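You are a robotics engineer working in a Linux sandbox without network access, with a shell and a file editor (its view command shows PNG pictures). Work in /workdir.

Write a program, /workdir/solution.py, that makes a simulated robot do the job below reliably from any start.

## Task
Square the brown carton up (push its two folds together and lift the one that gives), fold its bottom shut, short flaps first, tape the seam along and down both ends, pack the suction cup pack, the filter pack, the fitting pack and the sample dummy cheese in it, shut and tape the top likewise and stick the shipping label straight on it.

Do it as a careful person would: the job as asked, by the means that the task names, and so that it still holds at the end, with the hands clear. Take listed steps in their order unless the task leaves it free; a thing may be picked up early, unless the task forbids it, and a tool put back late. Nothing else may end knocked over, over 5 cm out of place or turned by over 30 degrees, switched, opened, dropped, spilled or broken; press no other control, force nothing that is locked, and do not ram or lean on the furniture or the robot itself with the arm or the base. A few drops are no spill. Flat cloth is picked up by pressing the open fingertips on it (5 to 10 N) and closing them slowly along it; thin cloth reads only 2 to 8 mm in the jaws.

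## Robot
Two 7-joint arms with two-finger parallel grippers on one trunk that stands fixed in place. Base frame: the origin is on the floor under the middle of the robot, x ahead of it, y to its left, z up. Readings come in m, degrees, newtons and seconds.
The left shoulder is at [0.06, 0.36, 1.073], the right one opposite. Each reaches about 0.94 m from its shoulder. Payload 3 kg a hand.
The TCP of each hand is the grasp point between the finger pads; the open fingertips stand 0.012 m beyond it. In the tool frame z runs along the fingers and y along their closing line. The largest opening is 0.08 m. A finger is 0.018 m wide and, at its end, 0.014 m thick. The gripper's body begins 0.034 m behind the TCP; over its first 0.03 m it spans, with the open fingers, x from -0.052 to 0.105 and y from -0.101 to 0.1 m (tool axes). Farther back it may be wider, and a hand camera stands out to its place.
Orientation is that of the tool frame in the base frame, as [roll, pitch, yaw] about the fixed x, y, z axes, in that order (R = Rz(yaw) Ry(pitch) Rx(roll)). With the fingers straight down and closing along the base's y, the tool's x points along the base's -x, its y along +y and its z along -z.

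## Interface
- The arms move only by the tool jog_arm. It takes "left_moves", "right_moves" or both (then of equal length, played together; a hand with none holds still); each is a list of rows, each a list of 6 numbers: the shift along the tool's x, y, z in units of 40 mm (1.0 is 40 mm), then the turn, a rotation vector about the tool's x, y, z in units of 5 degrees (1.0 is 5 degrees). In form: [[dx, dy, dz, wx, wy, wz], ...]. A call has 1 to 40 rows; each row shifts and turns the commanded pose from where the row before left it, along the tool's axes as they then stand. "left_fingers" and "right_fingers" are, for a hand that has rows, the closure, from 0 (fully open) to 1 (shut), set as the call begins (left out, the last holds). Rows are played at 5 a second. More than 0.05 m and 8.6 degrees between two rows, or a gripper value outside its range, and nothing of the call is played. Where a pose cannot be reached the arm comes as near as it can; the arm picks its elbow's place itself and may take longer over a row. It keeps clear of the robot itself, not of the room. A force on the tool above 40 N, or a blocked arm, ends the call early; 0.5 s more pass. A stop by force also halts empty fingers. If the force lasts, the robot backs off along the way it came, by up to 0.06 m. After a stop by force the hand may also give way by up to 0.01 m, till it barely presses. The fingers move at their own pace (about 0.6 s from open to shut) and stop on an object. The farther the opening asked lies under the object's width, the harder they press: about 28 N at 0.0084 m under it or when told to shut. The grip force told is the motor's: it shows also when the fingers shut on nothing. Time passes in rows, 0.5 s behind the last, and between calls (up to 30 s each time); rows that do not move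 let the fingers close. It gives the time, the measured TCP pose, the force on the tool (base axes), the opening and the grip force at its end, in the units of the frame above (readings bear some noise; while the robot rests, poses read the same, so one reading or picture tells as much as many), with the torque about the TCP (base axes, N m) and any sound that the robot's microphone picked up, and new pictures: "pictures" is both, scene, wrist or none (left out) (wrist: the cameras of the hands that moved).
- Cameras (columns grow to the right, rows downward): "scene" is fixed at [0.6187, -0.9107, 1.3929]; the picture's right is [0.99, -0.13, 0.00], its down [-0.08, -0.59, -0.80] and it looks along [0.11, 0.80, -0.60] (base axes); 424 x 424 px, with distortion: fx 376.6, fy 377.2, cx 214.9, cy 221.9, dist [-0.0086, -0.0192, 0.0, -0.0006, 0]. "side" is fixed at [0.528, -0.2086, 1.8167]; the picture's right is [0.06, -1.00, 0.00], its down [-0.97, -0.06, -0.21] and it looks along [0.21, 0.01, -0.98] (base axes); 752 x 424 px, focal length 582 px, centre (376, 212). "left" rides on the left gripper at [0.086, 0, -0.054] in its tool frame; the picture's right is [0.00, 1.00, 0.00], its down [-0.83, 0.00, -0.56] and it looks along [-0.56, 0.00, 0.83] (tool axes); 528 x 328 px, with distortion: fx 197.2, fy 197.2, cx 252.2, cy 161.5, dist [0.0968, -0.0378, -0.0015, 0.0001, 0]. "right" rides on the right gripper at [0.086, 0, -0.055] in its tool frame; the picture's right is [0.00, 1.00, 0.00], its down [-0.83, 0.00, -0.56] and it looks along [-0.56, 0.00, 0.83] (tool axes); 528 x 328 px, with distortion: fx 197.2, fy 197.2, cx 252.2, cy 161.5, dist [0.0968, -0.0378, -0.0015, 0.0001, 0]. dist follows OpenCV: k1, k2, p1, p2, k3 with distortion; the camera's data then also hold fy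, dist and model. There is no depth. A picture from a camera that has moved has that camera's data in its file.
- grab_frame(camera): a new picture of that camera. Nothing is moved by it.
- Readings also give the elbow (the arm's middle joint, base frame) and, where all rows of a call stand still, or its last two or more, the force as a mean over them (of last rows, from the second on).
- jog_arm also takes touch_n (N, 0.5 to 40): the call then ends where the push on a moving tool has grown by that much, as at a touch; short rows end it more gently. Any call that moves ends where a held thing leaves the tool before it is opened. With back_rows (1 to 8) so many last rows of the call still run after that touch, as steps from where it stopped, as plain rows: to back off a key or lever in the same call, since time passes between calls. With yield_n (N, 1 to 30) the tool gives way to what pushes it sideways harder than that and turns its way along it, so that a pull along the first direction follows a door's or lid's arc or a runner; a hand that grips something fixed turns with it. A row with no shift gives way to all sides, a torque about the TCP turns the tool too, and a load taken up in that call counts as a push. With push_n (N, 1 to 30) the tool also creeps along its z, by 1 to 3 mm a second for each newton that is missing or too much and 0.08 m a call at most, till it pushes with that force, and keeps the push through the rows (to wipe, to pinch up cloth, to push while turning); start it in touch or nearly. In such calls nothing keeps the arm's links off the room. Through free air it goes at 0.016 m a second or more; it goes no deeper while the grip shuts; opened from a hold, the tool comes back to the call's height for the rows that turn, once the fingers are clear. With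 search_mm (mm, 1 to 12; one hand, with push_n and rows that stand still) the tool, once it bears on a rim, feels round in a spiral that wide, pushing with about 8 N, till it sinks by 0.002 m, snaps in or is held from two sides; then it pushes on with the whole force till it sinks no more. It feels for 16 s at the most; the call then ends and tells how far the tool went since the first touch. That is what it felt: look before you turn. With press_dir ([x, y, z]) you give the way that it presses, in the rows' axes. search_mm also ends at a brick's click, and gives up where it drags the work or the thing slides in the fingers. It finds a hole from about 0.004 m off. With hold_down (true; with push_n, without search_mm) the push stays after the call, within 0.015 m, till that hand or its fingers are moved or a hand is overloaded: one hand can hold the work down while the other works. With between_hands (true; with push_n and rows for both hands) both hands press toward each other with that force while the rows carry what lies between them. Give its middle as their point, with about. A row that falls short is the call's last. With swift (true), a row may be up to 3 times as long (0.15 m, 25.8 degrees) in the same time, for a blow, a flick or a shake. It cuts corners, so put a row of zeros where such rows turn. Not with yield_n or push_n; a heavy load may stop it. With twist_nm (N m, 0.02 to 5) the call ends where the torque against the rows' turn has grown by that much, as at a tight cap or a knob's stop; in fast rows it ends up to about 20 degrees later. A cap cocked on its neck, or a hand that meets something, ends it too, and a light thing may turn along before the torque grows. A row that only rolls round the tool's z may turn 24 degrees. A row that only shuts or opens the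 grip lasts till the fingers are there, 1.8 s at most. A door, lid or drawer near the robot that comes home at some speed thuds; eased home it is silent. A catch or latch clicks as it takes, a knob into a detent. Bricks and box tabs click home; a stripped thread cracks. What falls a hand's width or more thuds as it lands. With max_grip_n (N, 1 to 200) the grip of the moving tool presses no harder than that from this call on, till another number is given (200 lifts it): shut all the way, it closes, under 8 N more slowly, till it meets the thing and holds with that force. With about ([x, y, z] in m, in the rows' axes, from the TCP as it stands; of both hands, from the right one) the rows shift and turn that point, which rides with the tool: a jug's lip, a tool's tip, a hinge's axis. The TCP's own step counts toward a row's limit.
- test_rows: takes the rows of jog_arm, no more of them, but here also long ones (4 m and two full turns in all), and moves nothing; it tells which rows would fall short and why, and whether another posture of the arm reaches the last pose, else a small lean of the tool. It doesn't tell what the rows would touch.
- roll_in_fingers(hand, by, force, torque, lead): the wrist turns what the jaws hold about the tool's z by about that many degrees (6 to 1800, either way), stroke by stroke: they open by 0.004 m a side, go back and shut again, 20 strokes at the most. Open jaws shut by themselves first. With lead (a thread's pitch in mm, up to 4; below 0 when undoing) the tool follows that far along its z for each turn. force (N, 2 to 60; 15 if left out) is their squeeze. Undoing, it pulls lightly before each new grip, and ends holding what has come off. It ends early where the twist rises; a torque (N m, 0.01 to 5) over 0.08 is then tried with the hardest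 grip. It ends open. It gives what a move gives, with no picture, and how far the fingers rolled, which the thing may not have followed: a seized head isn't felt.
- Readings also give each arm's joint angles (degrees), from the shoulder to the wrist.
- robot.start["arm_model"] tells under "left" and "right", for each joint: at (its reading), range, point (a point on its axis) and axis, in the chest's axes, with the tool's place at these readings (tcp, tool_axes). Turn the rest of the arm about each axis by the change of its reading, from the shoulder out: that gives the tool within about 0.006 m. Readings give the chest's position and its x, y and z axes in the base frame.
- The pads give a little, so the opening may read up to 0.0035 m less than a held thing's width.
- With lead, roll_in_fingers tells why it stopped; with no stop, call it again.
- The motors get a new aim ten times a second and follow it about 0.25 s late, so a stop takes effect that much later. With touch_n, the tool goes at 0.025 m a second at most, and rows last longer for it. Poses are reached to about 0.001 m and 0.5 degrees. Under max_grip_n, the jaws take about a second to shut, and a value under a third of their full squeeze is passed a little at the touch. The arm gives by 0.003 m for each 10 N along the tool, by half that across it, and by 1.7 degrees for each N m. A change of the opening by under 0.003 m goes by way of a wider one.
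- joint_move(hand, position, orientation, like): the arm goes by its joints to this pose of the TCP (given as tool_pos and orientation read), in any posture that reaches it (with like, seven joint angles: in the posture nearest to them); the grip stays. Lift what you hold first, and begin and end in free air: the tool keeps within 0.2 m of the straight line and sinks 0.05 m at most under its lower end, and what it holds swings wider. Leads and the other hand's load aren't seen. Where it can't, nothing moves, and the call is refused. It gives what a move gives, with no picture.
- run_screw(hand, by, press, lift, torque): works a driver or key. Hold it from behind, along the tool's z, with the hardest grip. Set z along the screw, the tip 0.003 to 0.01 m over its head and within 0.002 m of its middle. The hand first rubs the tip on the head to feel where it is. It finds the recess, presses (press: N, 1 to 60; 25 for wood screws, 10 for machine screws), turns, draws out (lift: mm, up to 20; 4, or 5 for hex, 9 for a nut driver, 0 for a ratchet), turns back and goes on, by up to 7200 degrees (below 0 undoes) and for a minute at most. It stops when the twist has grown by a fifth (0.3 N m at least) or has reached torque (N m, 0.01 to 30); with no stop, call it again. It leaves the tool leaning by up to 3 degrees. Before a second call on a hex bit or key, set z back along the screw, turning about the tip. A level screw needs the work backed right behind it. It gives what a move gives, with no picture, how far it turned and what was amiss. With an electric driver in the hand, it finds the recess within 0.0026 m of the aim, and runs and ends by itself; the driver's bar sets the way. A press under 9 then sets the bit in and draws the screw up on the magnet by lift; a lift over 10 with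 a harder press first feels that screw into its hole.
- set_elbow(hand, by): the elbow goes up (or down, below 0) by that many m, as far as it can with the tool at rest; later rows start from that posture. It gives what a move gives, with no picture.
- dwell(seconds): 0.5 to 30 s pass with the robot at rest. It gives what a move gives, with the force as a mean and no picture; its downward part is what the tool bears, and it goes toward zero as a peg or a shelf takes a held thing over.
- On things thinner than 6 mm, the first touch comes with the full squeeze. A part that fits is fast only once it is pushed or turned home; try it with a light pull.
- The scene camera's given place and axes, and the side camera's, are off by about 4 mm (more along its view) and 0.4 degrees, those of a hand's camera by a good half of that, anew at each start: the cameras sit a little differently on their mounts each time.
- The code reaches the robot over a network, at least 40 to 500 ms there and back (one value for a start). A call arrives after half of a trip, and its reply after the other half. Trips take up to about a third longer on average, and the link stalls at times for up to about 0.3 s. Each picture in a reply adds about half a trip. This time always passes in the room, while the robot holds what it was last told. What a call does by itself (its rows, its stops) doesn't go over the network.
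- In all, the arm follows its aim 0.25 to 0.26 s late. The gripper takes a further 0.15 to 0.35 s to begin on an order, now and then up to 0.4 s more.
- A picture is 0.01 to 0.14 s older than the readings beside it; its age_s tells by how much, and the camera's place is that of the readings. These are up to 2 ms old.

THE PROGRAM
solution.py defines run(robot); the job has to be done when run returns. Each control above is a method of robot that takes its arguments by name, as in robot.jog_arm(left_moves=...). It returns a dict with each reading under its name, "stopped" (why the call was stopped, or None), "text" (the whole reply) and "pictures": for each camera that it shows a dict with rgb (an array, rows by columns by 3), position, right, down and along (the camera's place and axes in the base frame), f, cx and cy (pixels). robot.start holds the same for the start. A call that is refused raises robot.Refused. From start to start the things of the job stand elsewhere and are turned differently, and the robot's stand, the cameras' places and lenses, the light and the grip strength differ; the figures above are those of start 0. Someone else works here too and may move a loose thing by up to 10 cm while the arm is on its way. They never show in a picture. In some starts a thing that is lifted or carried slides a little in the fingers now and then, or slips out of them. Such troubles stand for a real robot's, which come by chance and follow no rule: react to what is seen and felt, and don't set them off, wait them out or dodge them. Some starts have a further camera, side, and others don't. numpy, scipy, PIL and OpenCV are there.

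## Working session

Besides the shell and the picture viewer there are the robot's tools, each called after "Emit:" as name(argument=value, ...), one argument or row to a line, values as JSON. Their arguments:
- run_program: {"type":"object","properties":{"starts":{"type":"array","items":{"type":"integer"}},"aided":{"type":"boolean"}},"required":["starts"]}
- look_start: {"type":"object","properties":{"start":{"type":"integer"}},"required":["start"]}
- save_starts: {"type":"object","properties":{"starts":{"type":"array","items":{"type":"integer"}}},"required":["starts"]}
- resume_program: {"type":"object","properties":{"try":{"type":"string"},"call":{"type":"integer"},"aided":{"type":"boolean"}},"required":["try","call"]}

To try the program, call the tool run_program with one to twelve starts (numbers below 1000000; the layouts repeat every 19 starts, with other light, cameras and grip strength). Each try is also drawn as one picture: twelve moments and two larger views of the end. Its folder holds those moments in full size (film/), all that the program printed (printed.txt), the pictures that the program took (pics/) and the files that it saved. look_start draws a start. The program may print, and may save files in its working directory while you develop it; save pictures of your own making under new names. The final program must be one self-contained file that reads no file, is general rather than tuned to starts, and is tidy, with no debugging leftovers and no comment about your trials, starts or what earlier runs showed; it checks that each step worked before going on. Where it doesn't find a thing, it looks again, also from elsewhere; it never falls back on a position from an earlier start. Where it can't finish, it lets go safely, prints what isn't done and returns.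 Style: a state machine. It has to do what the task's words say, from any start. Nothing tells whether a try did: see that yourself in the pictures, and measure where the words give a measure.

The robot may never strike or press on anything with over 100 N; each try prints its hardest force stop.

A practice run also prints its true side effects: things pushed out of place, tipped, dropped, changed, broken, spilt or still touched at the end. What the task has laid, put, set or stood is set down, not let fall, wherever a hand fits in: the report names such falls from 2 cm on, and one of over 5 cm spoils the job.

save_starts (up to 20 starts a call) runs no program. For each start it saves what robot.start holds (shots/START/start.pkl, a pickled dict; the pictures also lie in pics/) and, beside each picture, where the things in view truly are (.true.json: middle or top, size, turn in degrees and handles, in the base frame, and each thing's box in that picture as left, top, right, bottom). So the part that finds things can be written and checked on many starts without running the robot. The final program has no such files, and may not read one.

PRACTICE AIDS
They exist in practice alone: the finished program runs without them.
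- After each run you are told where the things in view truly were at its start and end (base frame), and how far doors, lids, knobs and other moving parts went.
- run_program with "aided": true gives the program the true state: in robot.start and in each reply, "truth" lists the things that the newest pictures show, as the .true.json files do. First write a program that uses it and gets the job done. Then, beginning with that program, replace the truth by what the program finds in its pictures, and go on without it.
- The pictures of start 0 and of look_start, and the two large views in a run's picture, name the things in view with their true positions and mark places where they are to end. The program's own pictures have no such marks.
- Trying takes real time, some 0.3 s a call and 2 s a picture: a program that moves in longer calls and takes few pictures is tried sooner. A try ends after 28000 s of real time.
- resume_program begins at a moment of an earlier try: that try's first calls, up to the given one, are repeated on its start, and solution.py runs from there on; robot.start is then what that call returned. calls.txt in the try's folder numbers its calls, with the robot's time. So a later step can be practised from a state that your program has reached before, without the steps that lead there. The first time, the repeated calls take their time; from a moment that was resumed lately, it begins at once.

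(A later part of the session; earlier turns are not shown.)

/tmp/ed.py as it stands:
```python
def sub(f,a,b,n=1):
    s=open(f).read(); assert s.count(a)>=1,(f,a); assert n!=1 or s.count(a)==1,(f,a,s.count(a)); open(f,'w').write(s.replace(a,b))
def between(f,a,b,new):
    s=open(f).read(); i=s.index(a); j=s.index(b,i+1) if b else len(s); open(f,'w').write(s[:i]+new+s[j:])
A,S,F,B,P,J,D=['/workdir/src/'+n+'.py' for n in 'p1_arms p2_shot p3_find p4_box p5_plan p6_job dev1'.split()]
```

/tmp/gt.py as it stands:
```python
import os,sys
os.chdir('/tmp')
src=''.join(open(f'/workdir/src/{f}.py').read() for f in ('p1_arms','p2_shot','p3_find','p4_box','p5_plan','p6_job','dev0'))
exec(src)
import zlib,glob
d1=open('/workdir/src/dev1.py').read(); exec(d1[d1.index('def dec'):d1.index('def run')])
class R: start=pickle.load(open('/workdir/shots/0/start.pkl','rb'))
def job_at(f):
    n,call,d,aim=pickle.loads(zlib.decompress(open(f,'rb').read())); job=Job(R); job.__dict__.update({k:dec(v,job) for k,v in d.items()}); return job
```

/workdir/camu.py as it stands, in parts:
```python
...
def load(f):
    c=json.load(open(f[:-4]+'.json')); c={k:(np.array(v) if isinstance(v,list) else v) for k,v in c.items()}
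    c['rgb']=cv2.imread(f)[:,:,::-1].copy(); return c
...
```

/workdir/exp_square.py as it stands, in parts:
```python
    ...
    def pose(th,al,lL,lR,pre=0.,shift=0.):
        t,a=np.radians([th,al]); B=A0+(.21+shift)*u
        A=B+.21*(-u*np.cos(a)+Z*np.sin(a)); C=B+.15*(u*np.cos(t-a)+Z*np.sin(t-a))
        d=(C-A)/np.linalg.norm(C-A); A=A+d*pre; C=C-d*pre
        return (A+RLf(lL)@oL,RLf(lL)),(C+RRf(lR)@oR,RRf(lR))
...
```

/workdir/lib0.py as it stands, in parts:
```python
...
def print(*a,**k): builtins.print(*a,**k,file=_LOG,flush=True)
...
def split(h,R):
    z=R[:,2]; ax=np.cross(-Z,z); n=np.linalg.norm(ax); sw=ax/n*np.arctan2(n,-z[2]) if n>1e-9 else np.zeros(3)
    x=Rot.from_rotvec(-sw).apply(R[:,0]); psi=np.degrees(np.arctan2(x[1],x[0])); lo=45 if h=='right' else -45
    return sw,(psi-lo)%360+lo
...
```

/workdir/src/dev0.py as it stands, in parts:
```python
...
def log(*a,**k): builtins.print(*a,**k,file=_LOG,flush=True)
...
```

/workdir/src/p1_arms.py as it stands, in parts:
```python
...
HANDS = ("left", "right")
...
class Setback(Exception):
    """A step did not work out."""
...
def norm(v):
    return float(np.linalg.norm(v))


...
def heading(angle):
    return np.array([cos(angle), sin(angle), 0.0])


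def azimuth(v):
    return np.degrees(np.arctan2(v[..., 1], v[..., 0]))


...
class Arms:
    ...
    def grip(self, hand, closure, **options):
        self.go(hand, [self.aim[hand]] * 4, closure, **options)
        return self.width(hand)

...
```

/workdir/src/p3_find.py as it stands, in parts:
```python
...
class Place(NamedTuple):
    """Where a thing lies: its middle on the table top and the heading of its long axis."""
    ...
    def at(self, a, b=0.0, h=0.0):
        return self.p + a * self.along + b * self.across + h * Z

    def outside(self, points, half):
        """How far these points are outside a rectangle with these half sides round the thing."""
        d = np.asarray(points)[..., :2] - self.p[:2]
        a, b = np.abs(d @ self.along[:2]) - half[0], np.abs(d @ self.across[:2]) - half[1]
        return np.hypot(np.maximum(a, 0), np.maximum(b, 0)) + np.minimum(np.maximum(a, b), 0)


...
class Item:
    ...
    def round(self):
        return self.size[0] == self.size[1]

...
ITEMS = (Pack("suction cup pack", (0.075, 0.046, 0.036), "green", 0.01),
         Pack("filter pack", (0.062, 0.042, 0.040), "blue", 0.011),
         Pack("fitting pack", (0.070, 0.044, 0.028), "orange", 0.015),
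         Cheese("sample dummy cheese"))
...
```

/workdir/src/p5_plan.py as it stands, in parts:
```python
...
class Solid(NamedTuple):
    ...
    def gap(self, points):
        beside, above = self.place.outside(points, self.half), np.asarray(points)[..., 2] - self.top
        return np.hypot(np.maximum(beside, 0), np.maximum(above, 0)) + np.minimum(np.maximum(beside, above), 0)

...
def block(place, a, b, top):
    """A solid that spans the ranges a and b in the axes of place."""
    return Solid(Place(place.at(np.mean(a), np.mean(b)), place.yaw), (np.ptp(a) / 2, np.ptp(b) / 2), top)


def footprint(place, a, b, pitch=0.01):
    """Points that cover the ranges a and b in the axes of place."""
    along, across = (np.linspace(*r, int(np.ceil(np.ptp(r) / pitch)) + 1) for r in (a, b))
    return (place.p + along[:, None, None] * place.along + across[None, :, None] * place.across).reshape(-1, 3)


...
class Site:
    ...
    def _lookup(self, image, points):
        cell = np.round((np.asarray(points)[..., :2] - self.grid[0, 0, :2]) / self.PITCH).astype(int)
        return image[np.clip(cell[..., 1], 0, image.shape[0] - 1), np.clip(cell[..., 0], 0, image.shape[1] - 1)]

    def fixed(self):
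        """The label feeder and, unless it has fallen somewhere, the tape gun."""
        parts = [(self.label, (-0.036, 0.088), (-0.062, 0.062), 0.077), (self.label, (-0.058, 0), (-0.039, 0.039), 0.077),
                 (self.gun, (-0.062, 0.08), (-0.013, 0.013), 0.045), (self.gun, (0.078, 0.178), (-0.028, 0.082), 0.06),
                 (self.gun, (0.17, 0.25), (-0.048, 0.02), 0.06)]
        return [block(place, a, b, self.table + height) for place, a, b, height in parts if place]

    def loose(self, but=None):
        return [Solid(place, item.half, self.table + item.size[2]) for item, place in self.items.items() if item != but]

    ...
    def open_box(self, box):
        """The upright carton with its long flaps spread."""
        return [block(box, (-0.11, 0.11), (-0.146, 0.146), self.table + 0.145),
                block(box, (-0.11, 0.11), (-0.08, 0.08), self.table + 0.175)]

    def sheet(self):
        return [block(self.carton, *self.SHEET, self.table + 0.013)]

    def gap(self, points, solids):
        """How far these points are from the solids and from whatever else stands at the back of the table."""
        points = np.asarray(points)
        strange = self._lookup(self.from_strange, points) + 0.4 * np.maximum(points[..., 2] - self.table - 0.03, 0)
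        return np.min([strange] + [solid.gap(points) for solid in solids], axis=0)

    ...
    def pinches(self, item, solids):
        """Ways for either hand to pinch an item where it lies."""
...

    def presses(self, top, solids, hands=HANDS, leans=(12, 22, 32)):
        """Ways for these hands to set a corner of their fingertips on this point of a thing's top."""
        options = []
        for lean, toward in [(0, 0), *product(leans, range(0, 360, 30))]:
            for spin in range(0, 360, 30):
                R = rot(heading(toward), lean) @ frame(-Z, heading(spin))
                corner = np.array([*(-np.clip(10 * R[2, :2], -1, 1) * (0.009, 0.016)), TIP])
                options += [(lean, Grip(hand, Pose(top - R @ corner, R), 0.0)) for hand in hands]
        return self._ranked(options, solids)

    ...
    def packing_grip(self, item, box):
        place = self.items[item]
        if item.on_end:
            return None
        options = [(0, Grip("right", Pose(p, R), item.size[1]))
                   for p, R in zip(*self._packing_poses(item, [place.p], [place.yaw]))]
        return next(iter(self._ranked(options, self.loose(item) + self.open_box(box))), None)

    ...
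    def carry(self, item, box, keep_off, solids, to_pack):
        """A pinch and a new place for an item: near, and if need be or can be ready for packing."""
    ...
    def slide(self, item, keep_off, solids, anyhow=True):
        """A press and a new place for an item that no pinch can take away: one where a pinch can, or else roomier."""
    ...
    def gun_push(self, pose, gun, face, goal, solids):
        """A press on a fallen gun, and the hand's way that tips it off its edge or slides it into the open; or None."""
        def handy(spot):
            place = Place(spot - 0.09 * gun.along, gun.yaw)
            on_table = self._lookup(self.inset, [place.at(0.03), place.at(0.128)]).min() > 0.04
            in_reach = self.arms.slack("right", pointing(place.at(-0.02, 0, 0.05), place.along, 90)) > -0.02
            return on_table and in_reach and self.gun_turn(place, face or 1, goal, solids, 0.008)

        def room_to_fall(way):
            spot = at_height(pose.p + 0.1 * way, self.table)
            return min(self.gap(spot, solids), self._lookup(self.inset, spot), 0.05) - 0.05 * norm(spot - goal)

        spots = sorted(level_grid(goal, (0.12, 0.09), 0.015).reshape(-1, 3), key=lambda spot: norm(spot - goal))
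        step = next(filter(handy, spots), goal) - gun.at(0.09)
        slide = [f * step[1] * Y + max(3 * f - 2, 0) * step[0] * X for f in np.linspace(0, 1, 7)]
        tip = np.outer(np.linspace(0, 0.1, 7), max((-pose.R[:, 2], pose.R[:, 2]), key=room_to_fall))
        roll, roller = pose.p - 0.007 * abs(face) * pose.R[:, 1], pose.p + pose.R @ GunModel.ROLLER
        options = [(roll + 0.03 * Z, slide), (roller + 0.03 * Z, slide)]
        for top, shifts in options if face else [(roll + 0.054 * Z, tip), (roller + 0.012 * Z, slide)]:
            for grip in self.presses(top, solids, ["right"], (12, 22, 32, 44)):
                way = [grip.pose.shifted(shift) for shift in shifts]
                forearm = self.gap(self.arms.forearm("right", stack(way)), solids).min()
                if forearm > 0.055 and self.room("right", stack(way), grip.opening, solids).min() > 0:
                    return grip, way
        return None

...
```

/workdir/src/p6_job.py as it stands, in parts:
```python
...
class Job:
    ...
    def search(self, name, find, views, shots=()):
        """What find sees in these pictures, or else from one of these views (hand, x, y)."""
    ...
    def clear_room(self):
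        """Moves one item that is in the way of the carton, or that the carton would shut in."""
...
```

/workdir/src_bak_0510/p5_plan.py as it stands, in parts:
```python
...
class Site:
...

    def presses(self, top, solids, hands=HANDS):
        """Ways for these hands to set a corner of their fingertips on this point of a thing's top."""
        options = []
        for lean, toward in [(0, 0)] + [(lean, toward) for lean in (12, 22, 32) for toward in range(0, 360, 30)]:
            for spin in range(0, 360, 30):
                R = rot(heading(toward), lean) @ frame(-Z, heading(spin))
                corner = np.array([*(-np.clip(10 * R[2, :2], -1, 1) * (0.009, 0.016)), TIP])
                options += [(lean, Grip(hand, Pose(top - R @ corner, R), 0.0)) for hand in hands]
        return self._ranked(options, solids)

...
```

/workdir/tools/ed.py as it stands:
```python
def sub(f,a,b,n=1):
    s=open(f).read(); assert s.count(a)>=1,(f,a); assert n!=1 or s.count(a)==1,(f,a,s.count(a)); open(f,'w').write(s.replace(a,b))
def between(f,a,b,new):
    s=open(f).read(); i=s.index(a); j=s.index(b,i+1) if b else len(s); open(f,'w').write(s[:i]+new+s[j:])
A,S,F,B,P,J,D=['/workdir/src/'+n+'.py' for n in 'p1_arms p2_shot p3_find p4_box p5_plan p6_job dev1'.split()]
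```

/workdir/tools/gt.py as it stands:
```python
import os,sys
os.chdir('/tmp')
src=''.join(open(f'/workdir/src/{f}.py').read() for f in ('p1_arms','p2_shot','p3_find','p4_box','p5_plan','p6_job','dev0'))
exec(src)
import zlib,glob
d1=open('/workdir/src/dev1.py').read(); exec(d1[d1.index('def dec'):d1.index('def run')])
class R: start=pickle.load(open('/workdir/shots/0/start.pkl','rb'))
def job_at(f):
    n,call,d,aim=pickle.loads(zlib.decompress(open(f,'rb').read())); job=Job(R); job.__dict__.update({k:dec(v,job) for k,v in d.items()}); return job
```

```bash
cd /workdir && cat > /tmp/c1.py <<'EOF'
exec(open('/tmp/gt.py').read())
job=job_at(glob.glob('/workdir/runs/065_start128/state_034*')[0]); site=job.site
item=ITEMS[2]; print(item.name,item.size,site.items[item],job.spot,job.sheet_spot,site.carton,site.label)
print('pinches',len(site.pinches(item,site.sheet())))
top=site.items[item].at(0,0,item.size[2])
for leans in ((12,22,32),(12,22,32,44),(44,55)):
    g=site.presses(top,site.loose(item)+site.sheet(),HANDS,leans); print(leans,len(g),[(x.hand,round(np.degrees(np.arccos(-x.pose.R[2,2]))),round(azimuth(x.pose.R[:,0]))) for x in g[:8]])
rim=footprint(site.items[item],*item.spans,0.012)
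print('gap',site.gap(rim,site.fixed()+site.loose(item)+site.sheet()).min(), site._lookup(site.from_strange,rim).min())
print(site.slide(item,site.sheet(),site.sheet(),True))
im=np.dstack([np.clip(site.from_strange*2000+60,0,255)]*3).astype(np.uint8); im[site.from_strange<0]=(255,0,0)
for s in site.fixed()+site.loose()+site.sheet():
    im[s.place.outside(site.grid,s.half)<0]=(0,160,0)
im=cv2.resize(im,None,fx=3,fy=3,interpolation=0)[::-1]
p=pickle.load(open('/workdir/runs/065_start128/shot_034_left.pkl','rb')); a=cv2.imdecode(p['rgb'],1)
p=pickle.load(open('/workdir/runs/065_start128/shot_007_right.pkl','rb')); b=cv2.imdecode(p['rgb'],1)
im=im[150:150+656]
cv2.imwrite('/workdir/v/a.png',np.hstack([im,np.vstack([a[::-1,::-1],b[::-1,::-1]])])[...,::-1])
EOF
rm -f v/a.png; python3 - < /tmp/c1.py
```

```text
fitting pack (0.07, 0.044, 0.028) Place(p=array([ 0.902 , -0.08  ,  0.7399]), yaw=np.float64(166.66666666666666), score=0.8332481384277344) Place(p=array([ 0.695 , -0.21  ,  0.7399]), yaw=0.0, score=0.0) Place(p=array([ 0.655 , -0.28  ,  0.7399]), yaw=-90.0, score=0.0) Place(p=array([ 0.786 , -0.367 ,  0.7399]), yaw=np.float64(-80.0), score=1.2076897621154785) Place(p=array([0.92  , 0.076 , 0.7399]), yaw=np.float64(-13.333333333333334), score=0.5711705684661865)
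pinches 0
(12, 22, 32) 0 []
(12, 22, 32, 44) 3 [('right', 44, 30), ('right', 44, 0), ('right', 44, 39)]
(44, 55) 8 [('right', 44, 30), ('right', 44, 0), ('right', 44, 39), ('right', 55, 30), ('right', 55, 0), ('right', 55, -45), ('right', 55, 15), ('right', 55, 45)]
gap 0.0259857177734375 0.025985718
None
```

View /workdir/v/a.png

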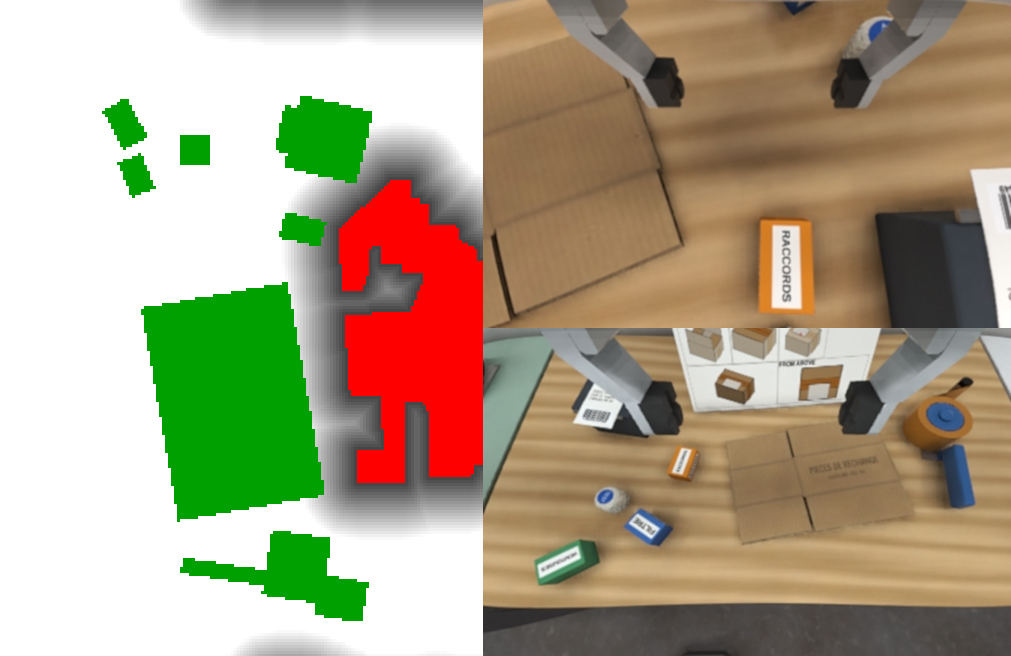

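```bash
cd /workdir && nproc && free -g | head -2 && sed -n 78,200p src/p3_find.py
```

```text
2
               total        used        free      shared  buff/cache   available
Mem:               3           0           1           0           1           3
class Item:
    """A thing to pack. For that it is held depth below its top and aside of its middle."""

    def __init__(self, name, size, depth, aside, draw):
        self.name, self.depth, self.aside = name, depth, aside
        self.size = self.upright = size
        self.pattern = Pattern(size[2], *((0.042, (0, 0, 1)) if self.round else (0.075, (0, 170, 10))), 0.42, draw)

    @property
    def half(self):
        return self.size[0] / 2, self.size[1] / 2

    @property
    def spans(self):
        return [(-half, half) for half in self.half]

    @property
    def round(self):
        return self.size[0] == self.size[1]

    @property
    def on_end(self):
        return self.size[2] > self.size[0]

    def find(self, shots, centre, half):
        """Its place within half (x, y) of centre, or None. Its size becomes the one with which it lies there."""
        place = self.pattern.find(shots, centre, half)
        tumbled = (not place or place.score < 0.7) and self.find_tumbled(shots, centre, half)
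        if place or tumbled:
            place, self.size = tumbled or (place, self.upright)
        return place


class Cheese(Item):
    """A round, speckled thing with a blue sticker on its top."""

    def __init__(self, name):
        super().__init__(name, (0.05, 0.05, 0.036), 0.02, 0.0, draw_cheese)

    def find_tumbled(self, shots, centre, half):
        place = self.pattern._replace(height=0.028, least=0.72, draw=draw_bare_cheese).find(shots, centre, half)
        return place and (place, self.upright)

    def glimpsed(self, shot, points):
        return False


class Pack(Item):
    """A coloured box with a white label on its top."""

    def __init__(self, name, size, tint, depth):
        super().__init__(name, size, depth, 0.006, partial(draw_pack, size, tint))
        self.tint = tint

    def outlines(self, shot):
        """The outlines of the patches of its colour, without and with what may be its label."""
        colour = shot.map(self.tint)
        label = cv2.dilate((colour > 0.6).astype(np.uint8), np.ones((25, 25), np.uint8)) * shot.map("plain")
        whole = cv2.morphologyEx((colour + label > 0.6).astype(np.uint8), cv2.MORPH_CLOSE, np.ones((3, 3), np.uint8))
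        return [patch[:, 0] for mask in ((colour > 0.6).astype(np.uint8), whole)
                for patch in cv2.findContours(mask, cv2.RETR_EXTERNAL, cv2.CHAIN_APPROX_NONE)[0]
                if cv2.contourArea(patch) > 400]

    def find_tumbled(self, shots, centre, half):
        """The place and the size, whichever face is up, that best fit an outline."""
        ways = np.array([heading(k)[:2] for k in range(0, 360, 10)]).T
        length, width, height = self.upright
        sizes, fits = (self.upright, (length, height, width), (width, height, length)), []

        def misfit(guess, size, shot, reaches):
            place = Place(centre + (*guess[:2], 0), guess[2])
            corners = [place.at(*np.multiply(size, k)) for k in product((-0.5, 0.5), (-0.5, 0.5), (0, 1))]
            return ((shot.pixels(corners) @ ways).max(axis=0) - reaches) / reaches.mean()

        for shot in shots:
            for outline, size, yaw in product(self.outlines(shot), sizes, (0, 60, 120)):
                seen = size, shot, (outline @ ways).max(axis=0) + 0.8
                fit = least_squares(misfit, (0, 0, yaw), x_scale=(0.001, 0.001, 2), args=seen, max_nfev=20)
                if np.all(np.abs(fit.x[:2]) < half):
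                    fits.append((np.sqrt(np.mean(fit.fun ** 2)), Place(centre + (*fit.x[:2], 0), fit.x[2]), size))
        error, place, size = min(fits, key=lambda fit: fit[0], default=(1, None, None))
        return (place, size) if error < 0.055 else None

    def glimpsed(self, shot, points):
        """Whether its colour shows at some of these points."""
        return shot.sample(shot.map(self.tint), points).mean() > 0.02


def draw_pack(size, tint, s):
    label = s.box(0.45 * size[0], 0.29 * size[1])
    border = s.box(size[0] / 2, size[1] / 2) - label
    around = s.box(size[0] / 2 + 0.03, size[1] / 2 + 0.03) - s.box(size[0] / 2 + 0.02, size[1] / 2 + 0.02)
    return [(tint, 0.5, border), ("plain", -0.5, border), ("plain", 0.5, label), (tint, -0.5, label),
            ("wood", -0.15, label), ("plain", -0.2, around)]


def draw_bare_cheese(s):
    rind, around = s.disc(0.02), s.disc(0.042) - s.disc(0.032)
    return [("plain", 1.0, rind), ("plain", -0.8, around), *((tint, -1.0, s.disc(0.025)) for tint in ("green", "blue", "orange"))]


def draw_cheese(s):
    sticker, rind = s.disc(0.015), s.disc(0.021) - s.disc(0.015)
    return [("blue", 0.55, sticker), ("blue", -0.5, rind), ("plain", 0.45, rind),
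            ("blue", -0.8, s.disc(0.04) - s.disc(0.024))]


def draw_flat_carton(s):
    slots = s.box(0.003, 0.037, -0.0305, 0.085) + s.box(0.003, 0.037, -0.0305, -0.085)
    lettering = s.box(0.076, 0.008, 0.0745, 0.008)
    sheet = s.box(0.17, 0.115)
    return [("line", 1.0, slots), ("line", 1.0, lettering), ("line", -2.0, sheet), ("wood", 0.3, sheet),
            ("line", -0.5, s.box(0.003, 0.035, -0.0305))]


def draw_label(s):
    paper = s.box(0.057, 0.038)
    margin, around = paper - s.box(0.049, 0.032), s.box(0.065, 0.046) - paper
    return [("white", 0.2, paper), ("white", 0.5, margin), ("white", -0.6, around)]


def draw_label_on_feeder(s):
    return draw_label(s) + [("black", 0.3, s.box(0.047, 0.052, 0.02) - s.box(0.047, 0.04, 0.02))]
```

```bash
cd /workdir && cat > /tmp/jumps.py <<'EOF'
import glob,re,numpy as np
for f in sorted(glob.glob('/workdir/runs/0[56][0-9]_start*/log.txt')):
    if f.split('/')[3][:3] not in ('055','058','063','065','051','052'): continue
    last={}; moved=False; st=''
    for l in open(f):
        if l.startswith('STATE'): st=l.split()[1]
        if re.search(r'set_down|shift_item:|pack:\d|left the tool',l) and l.startswith('#'): moved=True
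        if re.search(r' pick:\d+ .* w0.0[2-9]',l): moved=True
        m=re.match(r'\s+find (.*pack|.*cheese) at (\S+) (\S+) yaw (\S+)',l)
        if m:
            p=np.array([float(m[2]),float(m[3])])
            if m[1] in last and not moved and np.linalg.norm(p-last[m[1]][0])>.025: print(f.split('/')[3],st,m[1],last[m[1]],'->',p,m[4],'d',(p-last[m[1]][0]).round(3),round(np.linalg.norm(p-last[m[1]][0]),3))
            last[m[1]]=(p,m[4]); moved=False
EOF
python3 - < /tmp/jumps.py | cut -c1-170
```

```text
051_start47 pack_top filter pack (array([0.636, 0.166]), '160') -> [0.687 0.206] 160 d [0.051 0.04 ] 0.065
052_start59 pack_top sample dummy cheese (array([0.708, 0.059]), '0') -> [ 0.652 -0.02 ] 0 d [-0.056 -0.079] 0.097
052_start60 clear_room filter pack (array([ 0.685, -0.067]), '40') -> [ 0.604 -0.072] 35 d [-0.081 -0.005] 0.081
052_start71 clear_room filter pack (array([ 0.666, -0.033]), '58') -> [ 0.648 -0.113] 57 d [-0.018 -0.08 ] 0.082
055_start100 clear_room filter pack (array([ 0.809, -0.12 ]), '133') -> [ 0.836 -0.098] 133 d [0.027 0.022] 0.035
055_start97 pack_top suction cup pack (array([0.61 , 0.192]), '157') -> [0.631 0.263] 158 d [0.021 0.071] 0.074
058_start106 pack_top filter pack (array([0.698, 0.035]), '118') -> [0.754 0.095] 117 d [0.056 0.06 ] 0.082
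058_start113 pack_top sample dummy cheese (array([0.576, 0.216]), '0') -> [0.587 0.126] 0 d [ 0.011 -0.09 ] 0.091
063_start115 pack_top suction cup pack (array([0.588, 0.072]), '93') -> [ 0.594 -0.021] 93 d [ 0.006 -0.093] 0.093
063_start116 pack_top suction cup pack (array([0.616, 0.193]), '153') -> [0.654 0.133] 153 d [ 0.038 -0.06 ] 0.071
063_start120 pack_top fitting pack (array([0.72 , 0.061]), '175') -> [0.643 0.005] 173 d [-0.077 -0.056] 0.095
065_start128 clear_room fitting pack (array([ 0.809, -0.082]), '168') -> [ 0.902 -0.08 ] 167 d [0.093 0.002] 0.093
065_start129 pack_top fitting pack (array([0.69 , 0.106]), '2') -> [0.744 0.129] 5 d [0.054 0.023] 0.059
065_start130 pack_top sample dummy cheese (array([0.709, 0.061]), '0') -> [0.633 0.081] 0 d [-0.076  0.02 ] 0.079
065_start136 pack_top suction cup pack (array([0.687, 0.181]), '167') -> [0.614 0.221] 170 d [-0.073  0.04 ] 0.083
```

```bash
cd /workdir && cat > tools/mc.py <<'EOF'
exec(open('/workdir/tools/gt.py').read())
import time
cv2.setNumThreads(1)
part=int(os.environ['PART']); N=int(os.environ.get('N',8)); only=os.environ.get('ONLY')
files={}
for f in sorted(glob.glob('/workdir/runs/06[35]_start*/state_0[01]*_clear_room.pkl'),reverse=True):
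    s=int(f.split('_start')[1].split('/')[0]); g=sorted(glob.glob(os.path.dirname(f)+'/state_*clear_room.pkl'))[0]; files.setdefault(s%19,g)
def rollout(job,items,tries,phase,record=None):
    site=job.site; site.items=dict(items); job.tries=Counter(tries); moves=[]
    def shift(item,grip,goal,solids):
        if record is not None and grip.width: record.append((dict(site.items),Counter(job.tries),ph[0],item))
        site.items[item]=goal; job.tries[item.name]+=1; moves.append(('C' if grip.width else 'S')+str(ITEMS.index(item)))
    job.shift_item=shift; job.see_item=lambda item:site.items[item]; ph=[phase]
    try:
        while ph[0]=='clear':
            job.tries['clear_room']+=1
            if job.clear_room().__name__!='clear_room': ph[0]='pack'
        box=job.box=Place(job.spot.at(0,0,.098),0.)
        for i in range(30):
            if not site.items: return 'ok',moves
            item,solids=next(iter(site.items)),site.open_box(box)
            if site.packing_grip(item,box):
                if record is not None: record.append((dict(site.items),Counter(job.tries),'pack',item))
                del site.items[item]; moves.append('P'); continue
            move=job.plan_fetch(item) if hasattr(job,'plan_fetch') else site.carry(item,box,solids,solids,True) or site.slide(item,solids,solids)
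            if move is None: raise Setback('no hand for '+item.name+str(site.items[item].p.round(3)))
            shift(*(move if len(move)==3 else (item,*move)),solids)
        return 'loop',moves
    except Setback as e: return str(e),moves
for lay in sorted(files)[part::2]:
    if only and str(lay) not in [o.split(':')[0] for o in only.split(',')]: continue
    job=job_at(files[lay]); site=job.site; rec=[]; t=time.time()
    r=rollout(job,site.items,{},'clear',rec); builtins.print('LAYOUT',lay,r,'%.0fs'%(time.time()-t),flush=True)
    rng=np.random.default_rng(lay+100*int(os.environ.get('SEED',0))); n=0
    while n<N:
        items,tries,phase,item=rec[rng.integers(len(rec))]; d=rng.uniform(.06,.1)*heading(rng.uniform(0,360))
        new=Place(items[item].p+d,items[item].yaw); site.items=dict(items); rim=footprint(new,*item.spans)
        near=site.sheet() if phase=='clear' else [block(job.spot,(-.108,.108),(-.078,.078),1)]
        if site.gap(rim,site.fixed()+site.loose(item)+near).min()<.008 or site._lookup(site.inset,rim).min()<.01: continue
        n+=1
        if only and f'{lay}:{n}' not in only.split(','): continue
        t=time.time(); r=rollout(job,{**items,item:new},tries,phase)
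        builtins.print('  ','OK ' if r[0]=='ok' else 'BAD',f'{lay}:{n}',phase,item.name,items[item].p[:2].round(3),'->',new.p[:2].round(3),round(new.yaw),r,'%.0fs'%(time.time()-t),flush=True)
EOF
cat > /tmp/e2.py <<'EOF'
exec(open('/tmp/ed.py').read())
sub(P,'''    def presses(self, top, solids, hands=HANDS, leans=(12, 22, 32)):''','''    def presses(self, top, solids, hands=HANDS):''')
sub(P,'''product(leans, range(0, 360, 30))''','''product((12, 22, 32, 44), range(0, 360, 30))''')
sub(P,'''self.presses(top, solids, ["right"], (12, 22, 32, 44))''','''self.presses(top, solids, ["right"])''')
EOF
python3 - < /tmp/e2.py
export OMP_NUM_THREADS=1 OPENBLAS_NUM_THREADS=1
(PART=0 N=10 python3 - < tools/mc.py > /tmp/mc0.txt 2>&1 &) ; (PART=1 N=10 python3 - < tools/mc.py > /tmp/mc1.txt 2>&1 &) ; sleep 120; cat /tmp/mc0.txt /tmp/mc1.txt | cut -c1-220
```

```text
LAYOUT 0 ('ok', ['C1', 'P', 'P', 'S2', 'P', 'C3', 'P']) 5s
   OK  0:1 pack sample dummy cheese [0.672 0.12 ] -> [0.74  0.138] -7 ('ok', ['C3', 'P']) 1s
   OK  0:2 pack fitting pack [0.668 0.083] -> [0.691 0.028] 77 ('ok', ['C2', 'P', 'C3', 'P']) 2s
   OK  0:3 pack fitting pack [0.668 0.083] -> [ 0.657 -0.   ] 77 ('ok', ['C2', 'P', 'C3', 'P']) 2s
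   OK  0:4 pack sample dummy cheese [0.672 0.12 ] -> [0.747 0.088] -7 ('ok', ['C3', 'P']) 2s
   OK  0:5 pack sample dummy cheese [0.779 0.195] -> [0.771 0.134] 0 ('ok', ['C3', 'P']) 1s
   OK  0:6 pack sample dummy cheese [0.672 0.12 ] -> [0.581 0.096] -7 ('ok', ['P']) 0s
   OK  0:7 pack filter pack [0.696 0.072] -> [0.665 0.015] -15 ('ok', ['C1', 'P', 'S2', 'P', 'C3', 'P']) 3s
   OK  0:8 clear filter pack [0.692 0.004] -> [ 0.628 -0.053] 52 ('ok', ['C1', 'P', 'P', 'S2', 'P', 'C3', 'P']) 5s
   OK  0:9 pack sample dummy cheese [0.779 0.195] -> [0.878 0.183] 0 ('ok', ['C3', 'P']) 1s
   OK  0:10 pack filter pack [0.696 0.072] -> [0.645 0.001] -15 ('ok', ['C1', 'P', 'S2', 'P', 'C3', 'P']) 3s
LAYOUT 2 ('ok', ['P', 'P', 'C2', 'P', 'C3', 'P']) 2s
   OK  2:1 pack sample dummy cheese [0.708 0.06 ] -> [ 0.736 -0.006] -7 ('ok', ['C3', 'P']) 2s
   OK  2:2 pack filter pack [0.647 0.056] -> [0.596 0.019] 95 ('ok', ['C1', 'P', 'C2', 'P', 'C3', 'P']) 2s
   BAD 2:3 pack sample dummy cheese [0.777 0.02 ] -> [ 0.738 -0.039] 0 ('no hand for sample dummy cheese[ 0.738 -0.039  0.74 ]', []) 3s
   OK  2:4 pack filter pack [0.647 0.056] -> [0.587 0.083] 95 ('ok', ['P', 'C2', 'P', 'C3', 'P']) 2s
   OK  2:5 pack fitting pack [0.672 0.12 ] -> [0.595 0.16 ] 153 ('ok', ['P', 'C3', 'P']) 2s
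   OK  2:6 pack filter pack [0.647 0.056] -> [ 0.607 -0.034] 95 ('ok', ['S1', 'P', 'C2', 'P', 'C3', 'P']) 3s
   OK  2:7 pack fitting pack [0.672 0.12 ] -> [0.701 0.19 ] 153 ('ok', ['C2', 'P', 'C3', 'P']) 2s
   OK  2:8 pack filter pack [0.647 0.056] -> [0.709 0.005] 95 ('ok', ['S1', 'P', 'C2', 'P', 'C3', 'P']) 3s
   OK  2:9 pack fitting pack [0.74  0.185] -> [0.702 0.268] 160 ('ok', ['C2', 'P', 'C3', 'P']) 2s
   OK  2:10 pack sample dummy cheese [0.708 0.06 ] -> [ 0.681 -0.014] -7 ('ok', ['C3', 'P']) 2s
LAYOUT 4 ('ok', ['S0', 'C0', 'P', 'P', 'C2', 'P', 'C3', 'P']) 4s
   OK  4:1 pack sample dummy cheese [0.737 0.011] -> [ 0.817 -0.001] 0 ('ok', ['S3', 'P']) 3s
   OK  4:2 pack sample dummy cheese [0.72  0.036] -> [ 0.671 -0.003] -7 ('ok', ['C3', 'P']) 1s
   OK  4:3 pack sample dummy cheese [0.72  0.036] -> [0.811 0.027] -7 ('ok', ['S3', 'P']) 3s
   OK  4:4 pack sample dummy cheese [0.72  0.036] -> [ 0.809 -0.007] -7 ('ok', ['S3', 'P']) 3s
   OK  4:5 pack fitting pack [0.732 0.248] -> [0.809 0.227] 53 ('ok', ['S2', 'C2', 'P', 'C3', 'P']) 3s
   OK  4:6 pack fitting pack [0.732 0.248] -> [0.744 0.321] 53 ('ok', ['C2', 'P', 'C3', 'P']) 1s
   OK  4:7 pack suction cup pack [0.696 0.096] -> [0.775 0.064] 151 ('ok', ['S0', 'P', 'P', 'C2', 'P', 'C3', 'P']) 2s
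   OK  4:8 pack fitting pack [0.732 0.248] -> [0.723 0.331] 53 ('ok', ['C2', 'P', 'C3', 'P']) 1s
   OK  4:9 pack sample dummy cheese [0.72  0.036] -> [ 0.684 -0.035] -7 ('ok', ['S3', 'P']) 2s
   OK  4:10 pack sample dummy cheese [0.72  0.036] -> [0.736 0.113] -7 ('ok', ['C3', 'P']) 1s
LAYOUT 6 ('ok', ['C0', 'S2', 'P', 'P', 'C2', 'P', 'C3', 'P']) 4s
   OK  6:1 pack fitting pack [0.822 0.114] -> [0.772 0.168] 33 ('ok', ['C2', 'P', 'C3', 'P']) 2s
   OK  6:2 pack fitting pack [0.822 0.114] -> [0.897 0.108] 33 ('ok', ['S2', 'C2', 'P', 'C3', 'P']) 2s
   OK  6:3 pack fitting pack [0.72 0.06] -> [0.782 0.121] -4 ('ok', ['C2', 'P', 'C3', 'P']) 1s
   OK  6:4 pack fitting pack [0.72 0.06] -> [0.814 0.065] -4 ('ok', ['S2', 'P', 'C3', 'P']) 3s
   OK  6:5 pack fitting pack [0.822 0.114] -> [0.847 0.174] 33 ('ok', ['C2', 'P', 'C3', 'P']) 2s
   OK  6:6 pack suction cup pack [0.588 0.   ] -> [ 0.631 -0.048] 111 ('ok', ['C0', 'P', 'P', 'C2', 'P', 'C3', 'P']) 2s
   OK  6:7 clear suction cup pack [ 0.633 -0.068] -> [ 0.57  -0.032] 103 ('ok', ['C0', 'S2', 'P', 'P', 'C2', 'P', 'C3', 'P']) 5s
   OK  6:8 pack fitting pack [0.72 0.06] -> [0.628 0.087] -4 ('ok', ['P', 'C3', 'P']) 2s
   OK  6:9 pack filter pack [0.663 0.062] -> [ 0.707 -0.022] 148 ('ok', ['C1', 'P', 'C2', 'P', 'C3', 'P']) 2s
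   OK  6:10 pack sample dummy cheese [0.66  0.132] -> [0.576 0.167] -7 ('ok', ['P']) 0s
LAYOUT 8 ('ok', ['C3', 'P', 'C1', 'P', 'C2', 'P', 'P']) 3s
   OK  8:1 pack fitting pack [0.684 0.108] -> [0.642 0.198] 172 ('ok', ['C2', 'P', 'P']) 0s
   OK  8:2 pack filter pack [0.684 0.033] -> [ 0.747 -0.034] 83 ('ok', ['S1', 'C1', 'P', 'C2', 'P', 'P']) 2s
   OK  8:3 clear sample dummy cheese [ 0.794 -0.094] -> [ 0.74  -0.038] 0 ('ok', ['C3', 'P', 'C1', 'P', 'C2', 'P', 'P']) 2s
   OK  8:4 pack sample dummy cheese [0.588 0.036] -> [0.616 0.1  ] -7 ('ok', ['P']) 0s
   OK  8:5 pack suction cup pack [0.639 0.191] -> [0.665 0.129] 58 ('ok', ['P', 'C1', 'P', 'C2', 'P', 'P']) 1s
   OK  8:6 pack filter pack [0.684 0.033] -> [ 0.633 -0.034] 83 ('ok', ['S1', 'P', 'C2', 'P', 'P']) 1s
   OK  8:7 clear sample dummy cheese [ 0.794 -0.094] -> [ 0.748 -0.046] 0 ('ok', ['C3', 'P', 'C1', 'P', 'C2', 'P', 'P']) 2s
   OK  8:8 pack sample dummy cheese [0.588 0.036] -> [0.659 0.044] -7 ('ok', ['P']) 0s
   OK  8:9 pack filter pack [0.696 0.072] -> [0.637 0.119] 31 ('ok', ['P', 'C2', 'P', 'P']) 0s
   OK  8:10 clear sample dummy cheese [ 0.794 -0.094] -> [ 0.84  -0.043] 0 ('ok', ['S3', 'C3', 'P', 'C1', 'P', 'C2', 'P', 'P']) 5s
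LAYOUT 10 ('ok', ['C1', 'C0', 'P', 'P', 'C2', 'P', 'C3', 'P']) 3s
   BAD 10:1 pack sample dummy cheese [ 0.707 -0.002] -> [ 0.739 -0.062] 0 ('no hand for sample dummy cheese[ 0.739 -0.062  0.74 ]', []) 3s
   OK  10:2 pack sample dummy cheese [0.708 0.024] -> [0.642 0.019] -7 ('ok', ['P']) 0s
LAYOUT 1 ('ok', ['C3', 'C0', 'P', 'C1', 'P', 'C2', 'P', 'P']) 3s
   OK  1:1 pack filter pack [0.624 0.18 ] -> [0.587 0.271] 36 ('ok', ['C1', 'P', 'C2', 'P', 'P']) 1s
   OK  1:2 pack fitting pack [0.66  0.132] -> [0.582 0.182] -7 ('ok', ['P', 'P']) 0s
   OK  1:3 pack filter pack [0.666 0.215] -> [0.747 0.229] 43 ('ok', ['C1', 'P', 'C2', 'P', 'P']) 0s
   OK  1:4 pack fitting pack [0.66  0.132] -> [0.621 0.204] -7 ('ok', ['P', 'P']) 0s
   OK  1:5 pack fitting pack [0.66  0.132] -> [0.63  0.218] -7 ('ok', ['C2', 'P', 'P']) 0s
   OK  1:6 clear sample dummy cheese [ 0.69  -0.072] -> [ 0.619 -0.065] 0 ('ok', ['C3', 'C0', 'P', 'C1', 'P', 'C2', 'P', 'P']) 3s
   OK  1:7 pack fitting pack [0.66  0.132] -> [0.756 0.108] -7 ('ok', ['C2', 'P', 'P']) 0s
   OK  1:8 clear sample dummy cheese [ 0.69  -0.072] -> [0.676 0.008] 0 ('ok', ['C0', 'P', 'C1', 'P', 'C2', 'P', 'C3', 'P']) 3s
   OK  1:9 pack fitting pack [0.72  0.115] -> [0.785 0.103] 0 ('ok', ['C2', 'P', 'P']) 0s
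   OK  1:10 pack filter pack [0.666 0.215] -> [0.62 0.17] 43 ('ok', ['P', 'C2', 'P', 'P']) 0s
LAYOUT 3 ('ok', ['C1', 'C3', 'C2', 'C0', 'P', 'P', 'P', 'P']) 3s
   BAD 3:1 pack fitting pack [0.612 0.012] -> [ 0.634 -0.054] -57 ('no hand for fitting pack[ 0.634 -0.054  0.74 ]', []) 1s
   OK  3:2 clear filter pack [ 0.683 -0.068] -> [ 0.752 -0.022] 40 ('ok', ['C1', 'C3', 'C2', 'C0', 'P', 'P', 'P', 'P']) 3s
   OK  3:3 pack suction cup pack [0.687 0.18 ] -> [0.755 0.239] 167 ('ok', ['C0', 'P', 'P', 'P', 'P']) 0s
   OK  3:4 pack suction cup pack [0.687 0.18 ] -> [0.614 0.214] 167 ('ok', ['P', 'P', 'P', 'P']) 0s
   OK  3:5 pack sample dummy cheese [0.588 0.108] -> [0.565 0.193] 8 ('ok', ['P']) 0s
   OK  3:6 clear filter pack [ 0.683 -0.068] -> [ 0.739 -0.114] 40 ('ok', ['C1', 'C3', 'C2', 'C0', 'P', 'P', 'P', 'P']) 2s
   OK  3:7 pack filter pack [0.708 0.084] -> [0.719 0.006] 33 ('ok', ['C1', 'P', 'P', 'P']) 0s
   OK  3:8 pack filter pack [0.708 0.084] -> [0.725 0.171] 33 ('ok', ['C1', 'P', 'P', 'P']) 0s
   OK  3:9 pack sample dummy cheese [0.588 0.108] -> [0.664 0.165] 8 ('ok', ['C3', 'P']) 1s
   OK  3:10 pack sample dummy cheese [0.588 0.108] -> [0.567 0.046] 8 ('ok', ['P']) 0s
LAYOUT 5 ('ok', ['C0', 'C1', 'S2', 'P', 'C1', 'P', 'C2', 'P', 'C3', 'P']) 4s
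   OK  5:1 clear filter pack [ 0.835 -0.097] -> [ 0.771 -0.07 ] -47 ('ok', ['C1', 'C1', 'P', 'C1', 'P', 'S2', 'C2', 'P', 'C3', 'P']) 4s
   OK  5:2 pack sample dummy cheese [0.636 0.024] -> [ 0.688 -0.025] -7 ('ok', ['S3', 'P']) 2s
   BAD 5:3 clear filter pack [ 0.835 -0.097] -> [ 0.89  -0.139] -47 ('no hand for filter pack[ 0.732 -0.012  0.74 ]', ['S1', 'C1', 'S2', 'P']) 5s
   OK  5:4 pack fitting pack [0.66  0.144] -> [0.682 0.218] 60 ('ok', ['C2', 'P', 'C3', 'P']) 1s
   OK  5:5 pack suction cup pack [0.624 0.156] -> [0.603 0.093] 88 ('ok', ['P', 'C1', 'P', 'C2', 'P', 'C3', 'P']) 1s
   OK  5:6 pack filter pack [0.648 0.156] -> [0.67  0.087] 14 ('ok', ['P', 'C2', 'P', 'C3', 'P']) 1s
   OK  5:7 pack filter pack [0.648 0.156] -> [0.655 0.236] 14 ('ok', ['C1', 'P', 'C2', 'P', 'C3', 'P']) 1s
   OK  5:8 pack filter pack [0.648 0.156] -> [0.703 0.131] 14 ('ok', ['C1', 'P', 'C2', 'P', 'C3', 'P']) 1s
   OK  5:9 pack sample dummy cheese [0.636 0.024] -> [0.65  0.101] -7 ('ok', ['P']) 0s
   OK  5:10 pack fitting pack [0.66  0.144] -> [0.727 0.197] 60 ('ok', ['C2', 'P', 'C3', 'P']) 1s
LAYOUT 7 ('ok', ['C1', 'P', 'P', 'P', 'C3', 'P']) 3s
   BAD 7:1 pack sample dummy cheese [0.732 0.036] -> [ 0.747 -0.059] -7 ('no hand for sample dummy cheese[ 0.747 -0.059  0.74 ]', []) 4s
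   OK  7:2 pack fitting pack [0.662 0.086] -> [0.641 0.152] 163 ('ok', ['P', 'C3', 'P']) 2s
   OK  7:3 pack sample dummy cheese [0.732 0.036] -> [0.642 0.054] -7 ('ok', ['P']) 0s
   OK  7:4 pack sample dummy cheese [0.764 0.029] -> [0.762 0.1  ] 0 ('ok', ['C3', 'P']) 1s
   OK  7:5 pack fitting pack [0.662 0.086] -> [ 0.688 -0.01 ] 163 ('ok', ['S2', 'P', 'C3', 'P']) 3s
   OK  7:6 pack suction cup pack [0.599 0.213] -> [0.659 0.227] 97 ('ok', ['C0', 'P', 'P', 'P', 'C3', 'P']) 2s
   OK  7:7 pack fitting pack [0.662 0.086] -> [0.577 0.078] 163 ('ok', ['P', 'C3', 'P']) 1s
   OK  7:8 pack suction cup pack [0.599 0.213] -> [0.669 0.218] 97 ('ok', ['C0', 'P', 'P', 'P', 'C3', 'P']) 2s
   OK  7:9 pack sample dummy cheese [0.732 0.036] -> [0.807 0.038] -7 ('ok', ['C3', 'P']) 2s
   OK  7:10 pack suction cup pack [0.599 0.213] -> [0.652 0.29 ] 97 ('ok', ['C0', 'P', 'P', 'P', 'C3', 'P']) 2s
LAYOUT 9 ('ok', ['P', 'C1', 'P', 'C2', 'P', 'P']) 1s
   OK  9:1 pack sample dummy cheese [0.599 0.067] -> [ 0.58  -0.022] 0 ('ok', ['S3', 'P']) 2s
   OK  9:2 pack sample dummy cheese [0.599 0.067] -> [0.681 0.021] 0 ('ok', ['C3', 'P']) 1s
   OK  9:3 pack fitting pack [0.696 0.096] -> [0.759 0.098] 5 ('ok', ['C2', 'P', 'P']) 0s
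   OK  9:4 pack fitting pack [0.696 0.096] -> [0.692 0.024] 5 ('ok', ['S2', 'C2', 'P', 'P']) 1s
   OK  9:5 pack sample dummy cheese [0.599 0.067] -> [0.69 0.06] 0 ('ok', ['P']) 0s
   OK  9:6 pack sample dummy cheese [0.599 0.067] -> [0.681 0.119] 0 ('ok', ['P']) 0s
   OK  9:7 pack filter pack [0.624 0.168] -> [0.655 0.254] 146 ('ok', ['C1', 'P', 'C2', 'P', 'P']) 0s
   OK  9:8 pack suction cup pack [0.606 0.221] -> [0.616 0.286] 93 ('ok', ['C0', 'P', 'C1', 'P', 'C2', 'P', 'P']) 1s
   OK  9:9 pack fitting pack [0.696 0.096] -> [0.723 0.164] 5 ('ok', ['C2', 'P', 'P']) 0s
   OK  9:10 pack sample dummy cheese [0.599 0.067] -> [0.606 0.001] 0 ('ok', ['C3', 'P']) 2s
LAYOUT 11 ('ok', ['C1', 'S0', 'S2', 'C2', 'C0', 'P', 'P', 'P', 'P']) 6s
   OK  11:1 clear filter pack [ 0.711 -0.043] -> [0.748 0.006] 80 ('ok', ['S0', 'S2', 'C2', 'P', 'C1', 'P', 'P', 'P']) 5s
   OK  11:2 pack suction cup pack [0.73  0.137] -> [0.773 0.183] 78 ('ok', ['C0', 'P', 'P', 'P', 'P']) 0s
   OK  11:3 pack sample dummy cheese [0.651 0.158] -> [0.58 0.09] 0 ('ok', ['P']) 0s
   OK  11:4 pack sample dummy cheese [0.651 0.158] -> [0.609 0.089] 0 ('ok', ['P']) 0s
   OK  11:5 pack suction cup pack [0.73  0.137] -> [0.776 0.191] 78 ('ok', ['C0', 'P', 'P', 'P', 'P']) 0s
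   OK  11:6 pack sample dummy cheese [0.651 0.158] -> [0.587 0.135] 0 ('ok', ['P']) 0s
   OK  11:7 pack sample dummy cheese [0.651 0.158] -> [0.603 0.221] 0 ('ok', ['C3', 'P']) 2s
   OK  11:8 pack sample dummy cheese [0.651 0.158] -> [0.673 0.092] 0 ('ok', ['P']) 0s
   OK  11:9 pack filter pack [0.696 0.036] -> [0.761 0.105] 118 ('ok', ['C1', 'P', 'P', 'P']) 0s
   OK  11:10 pack fitting pack [0.6  0.06] -> [0.662 0.095] 6 ('ok', ['S2', 'P', 'P']) 1s
LAYOUT 13 ('ok', ['C0', 'P', 'P', 'C2', 'P', 'C3', 'P']) 3s
   BAD 13:1 pack sample dummy cheese [0.72  0.048] -> [ 0.755 -0.039] -22 ('no hand for sample dummy cheese[ 0.755 -0.039  0.74 ]', []) 3s
   OK  13:2 pack sample dummy cheese [0.72  0.048] -> [0.782 0.081] -22 ('ok', ['C3', 'P']) 2s
   BAD 13:3 pack sample dummy cheese [0.818 0.075] -> [0.903 0.076] 0 ('no hand for sample dummy cheese[0.903 0.076 0.74 ]', []) 3s
   OK  13:4 pack sample dummy cheese [0.72  0.048] -> [0.816 0.039] -22 ('ok', ['C3', 'P']) 2s
   OK  13:5 pack filter pack [0.661 0.101] -> [0.693 0.03 ] 2 ('ok', ['C1', 'P', 'C2', 'P', 'C3', 'P']) 2s
   OK  13:6 pack fitting pack [0.66  0.132] -> [0.72  0.186] 140 ('ok', ['C2', 'P', 'C3', 'P']) 2s
   OK  13:7 pack filter pack [0.661 0.101] -> [0.568 0.102] 2 ('ok', ['P', 'C2', 'P', 'C3', 'P']) 2s
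   OK  13:8 pack filter pack [0.661 0.101] -> [0.751 0.089] 2 ('ok', ['C1', 'P', 'C2', 'P', 'C3', 'P']) 3s
   BAD 13:9 pack suction cup pack [0.588 0.012] -> [ 0.581 -0.069] 118 ('no hand for suction cup pack[ 0.581 -0.069  0.74 ]', []) 1s
   OK  13:10 pack filter pack [0.661 0.101] -> [0.611 0.065] 2 ('ok', ['P', 'C2', 'P', 'C3', 'P']) 2s
LAYOUT 15 ('ok', ['C0', 'P', 'P', 'P', 'C3', 'P']) 3s
   OK  15:1 pack sample dummy cheese [0.708 0.072] -> [0.656 0.149] -7 ('ok', ['P']) 0s
   OK  15:2 pack sample dummy cheese [0.826 0.176] -> [0.77  0.149] 0 ('ok', ['C3', 'P']) 1s
   OK  15:3 pack sample dummy cheese [0.708 0.072] -> [0.658 0.145] -7 ('ok', ['P']) 0s
   OK  15:4 clear suction cup pack [ 0.645 -0.057] -> [ 0.722 -0.069] 93 ('ok', ['C0', 'P', 'P', 'P', 'C3', 'P']) 3s
```

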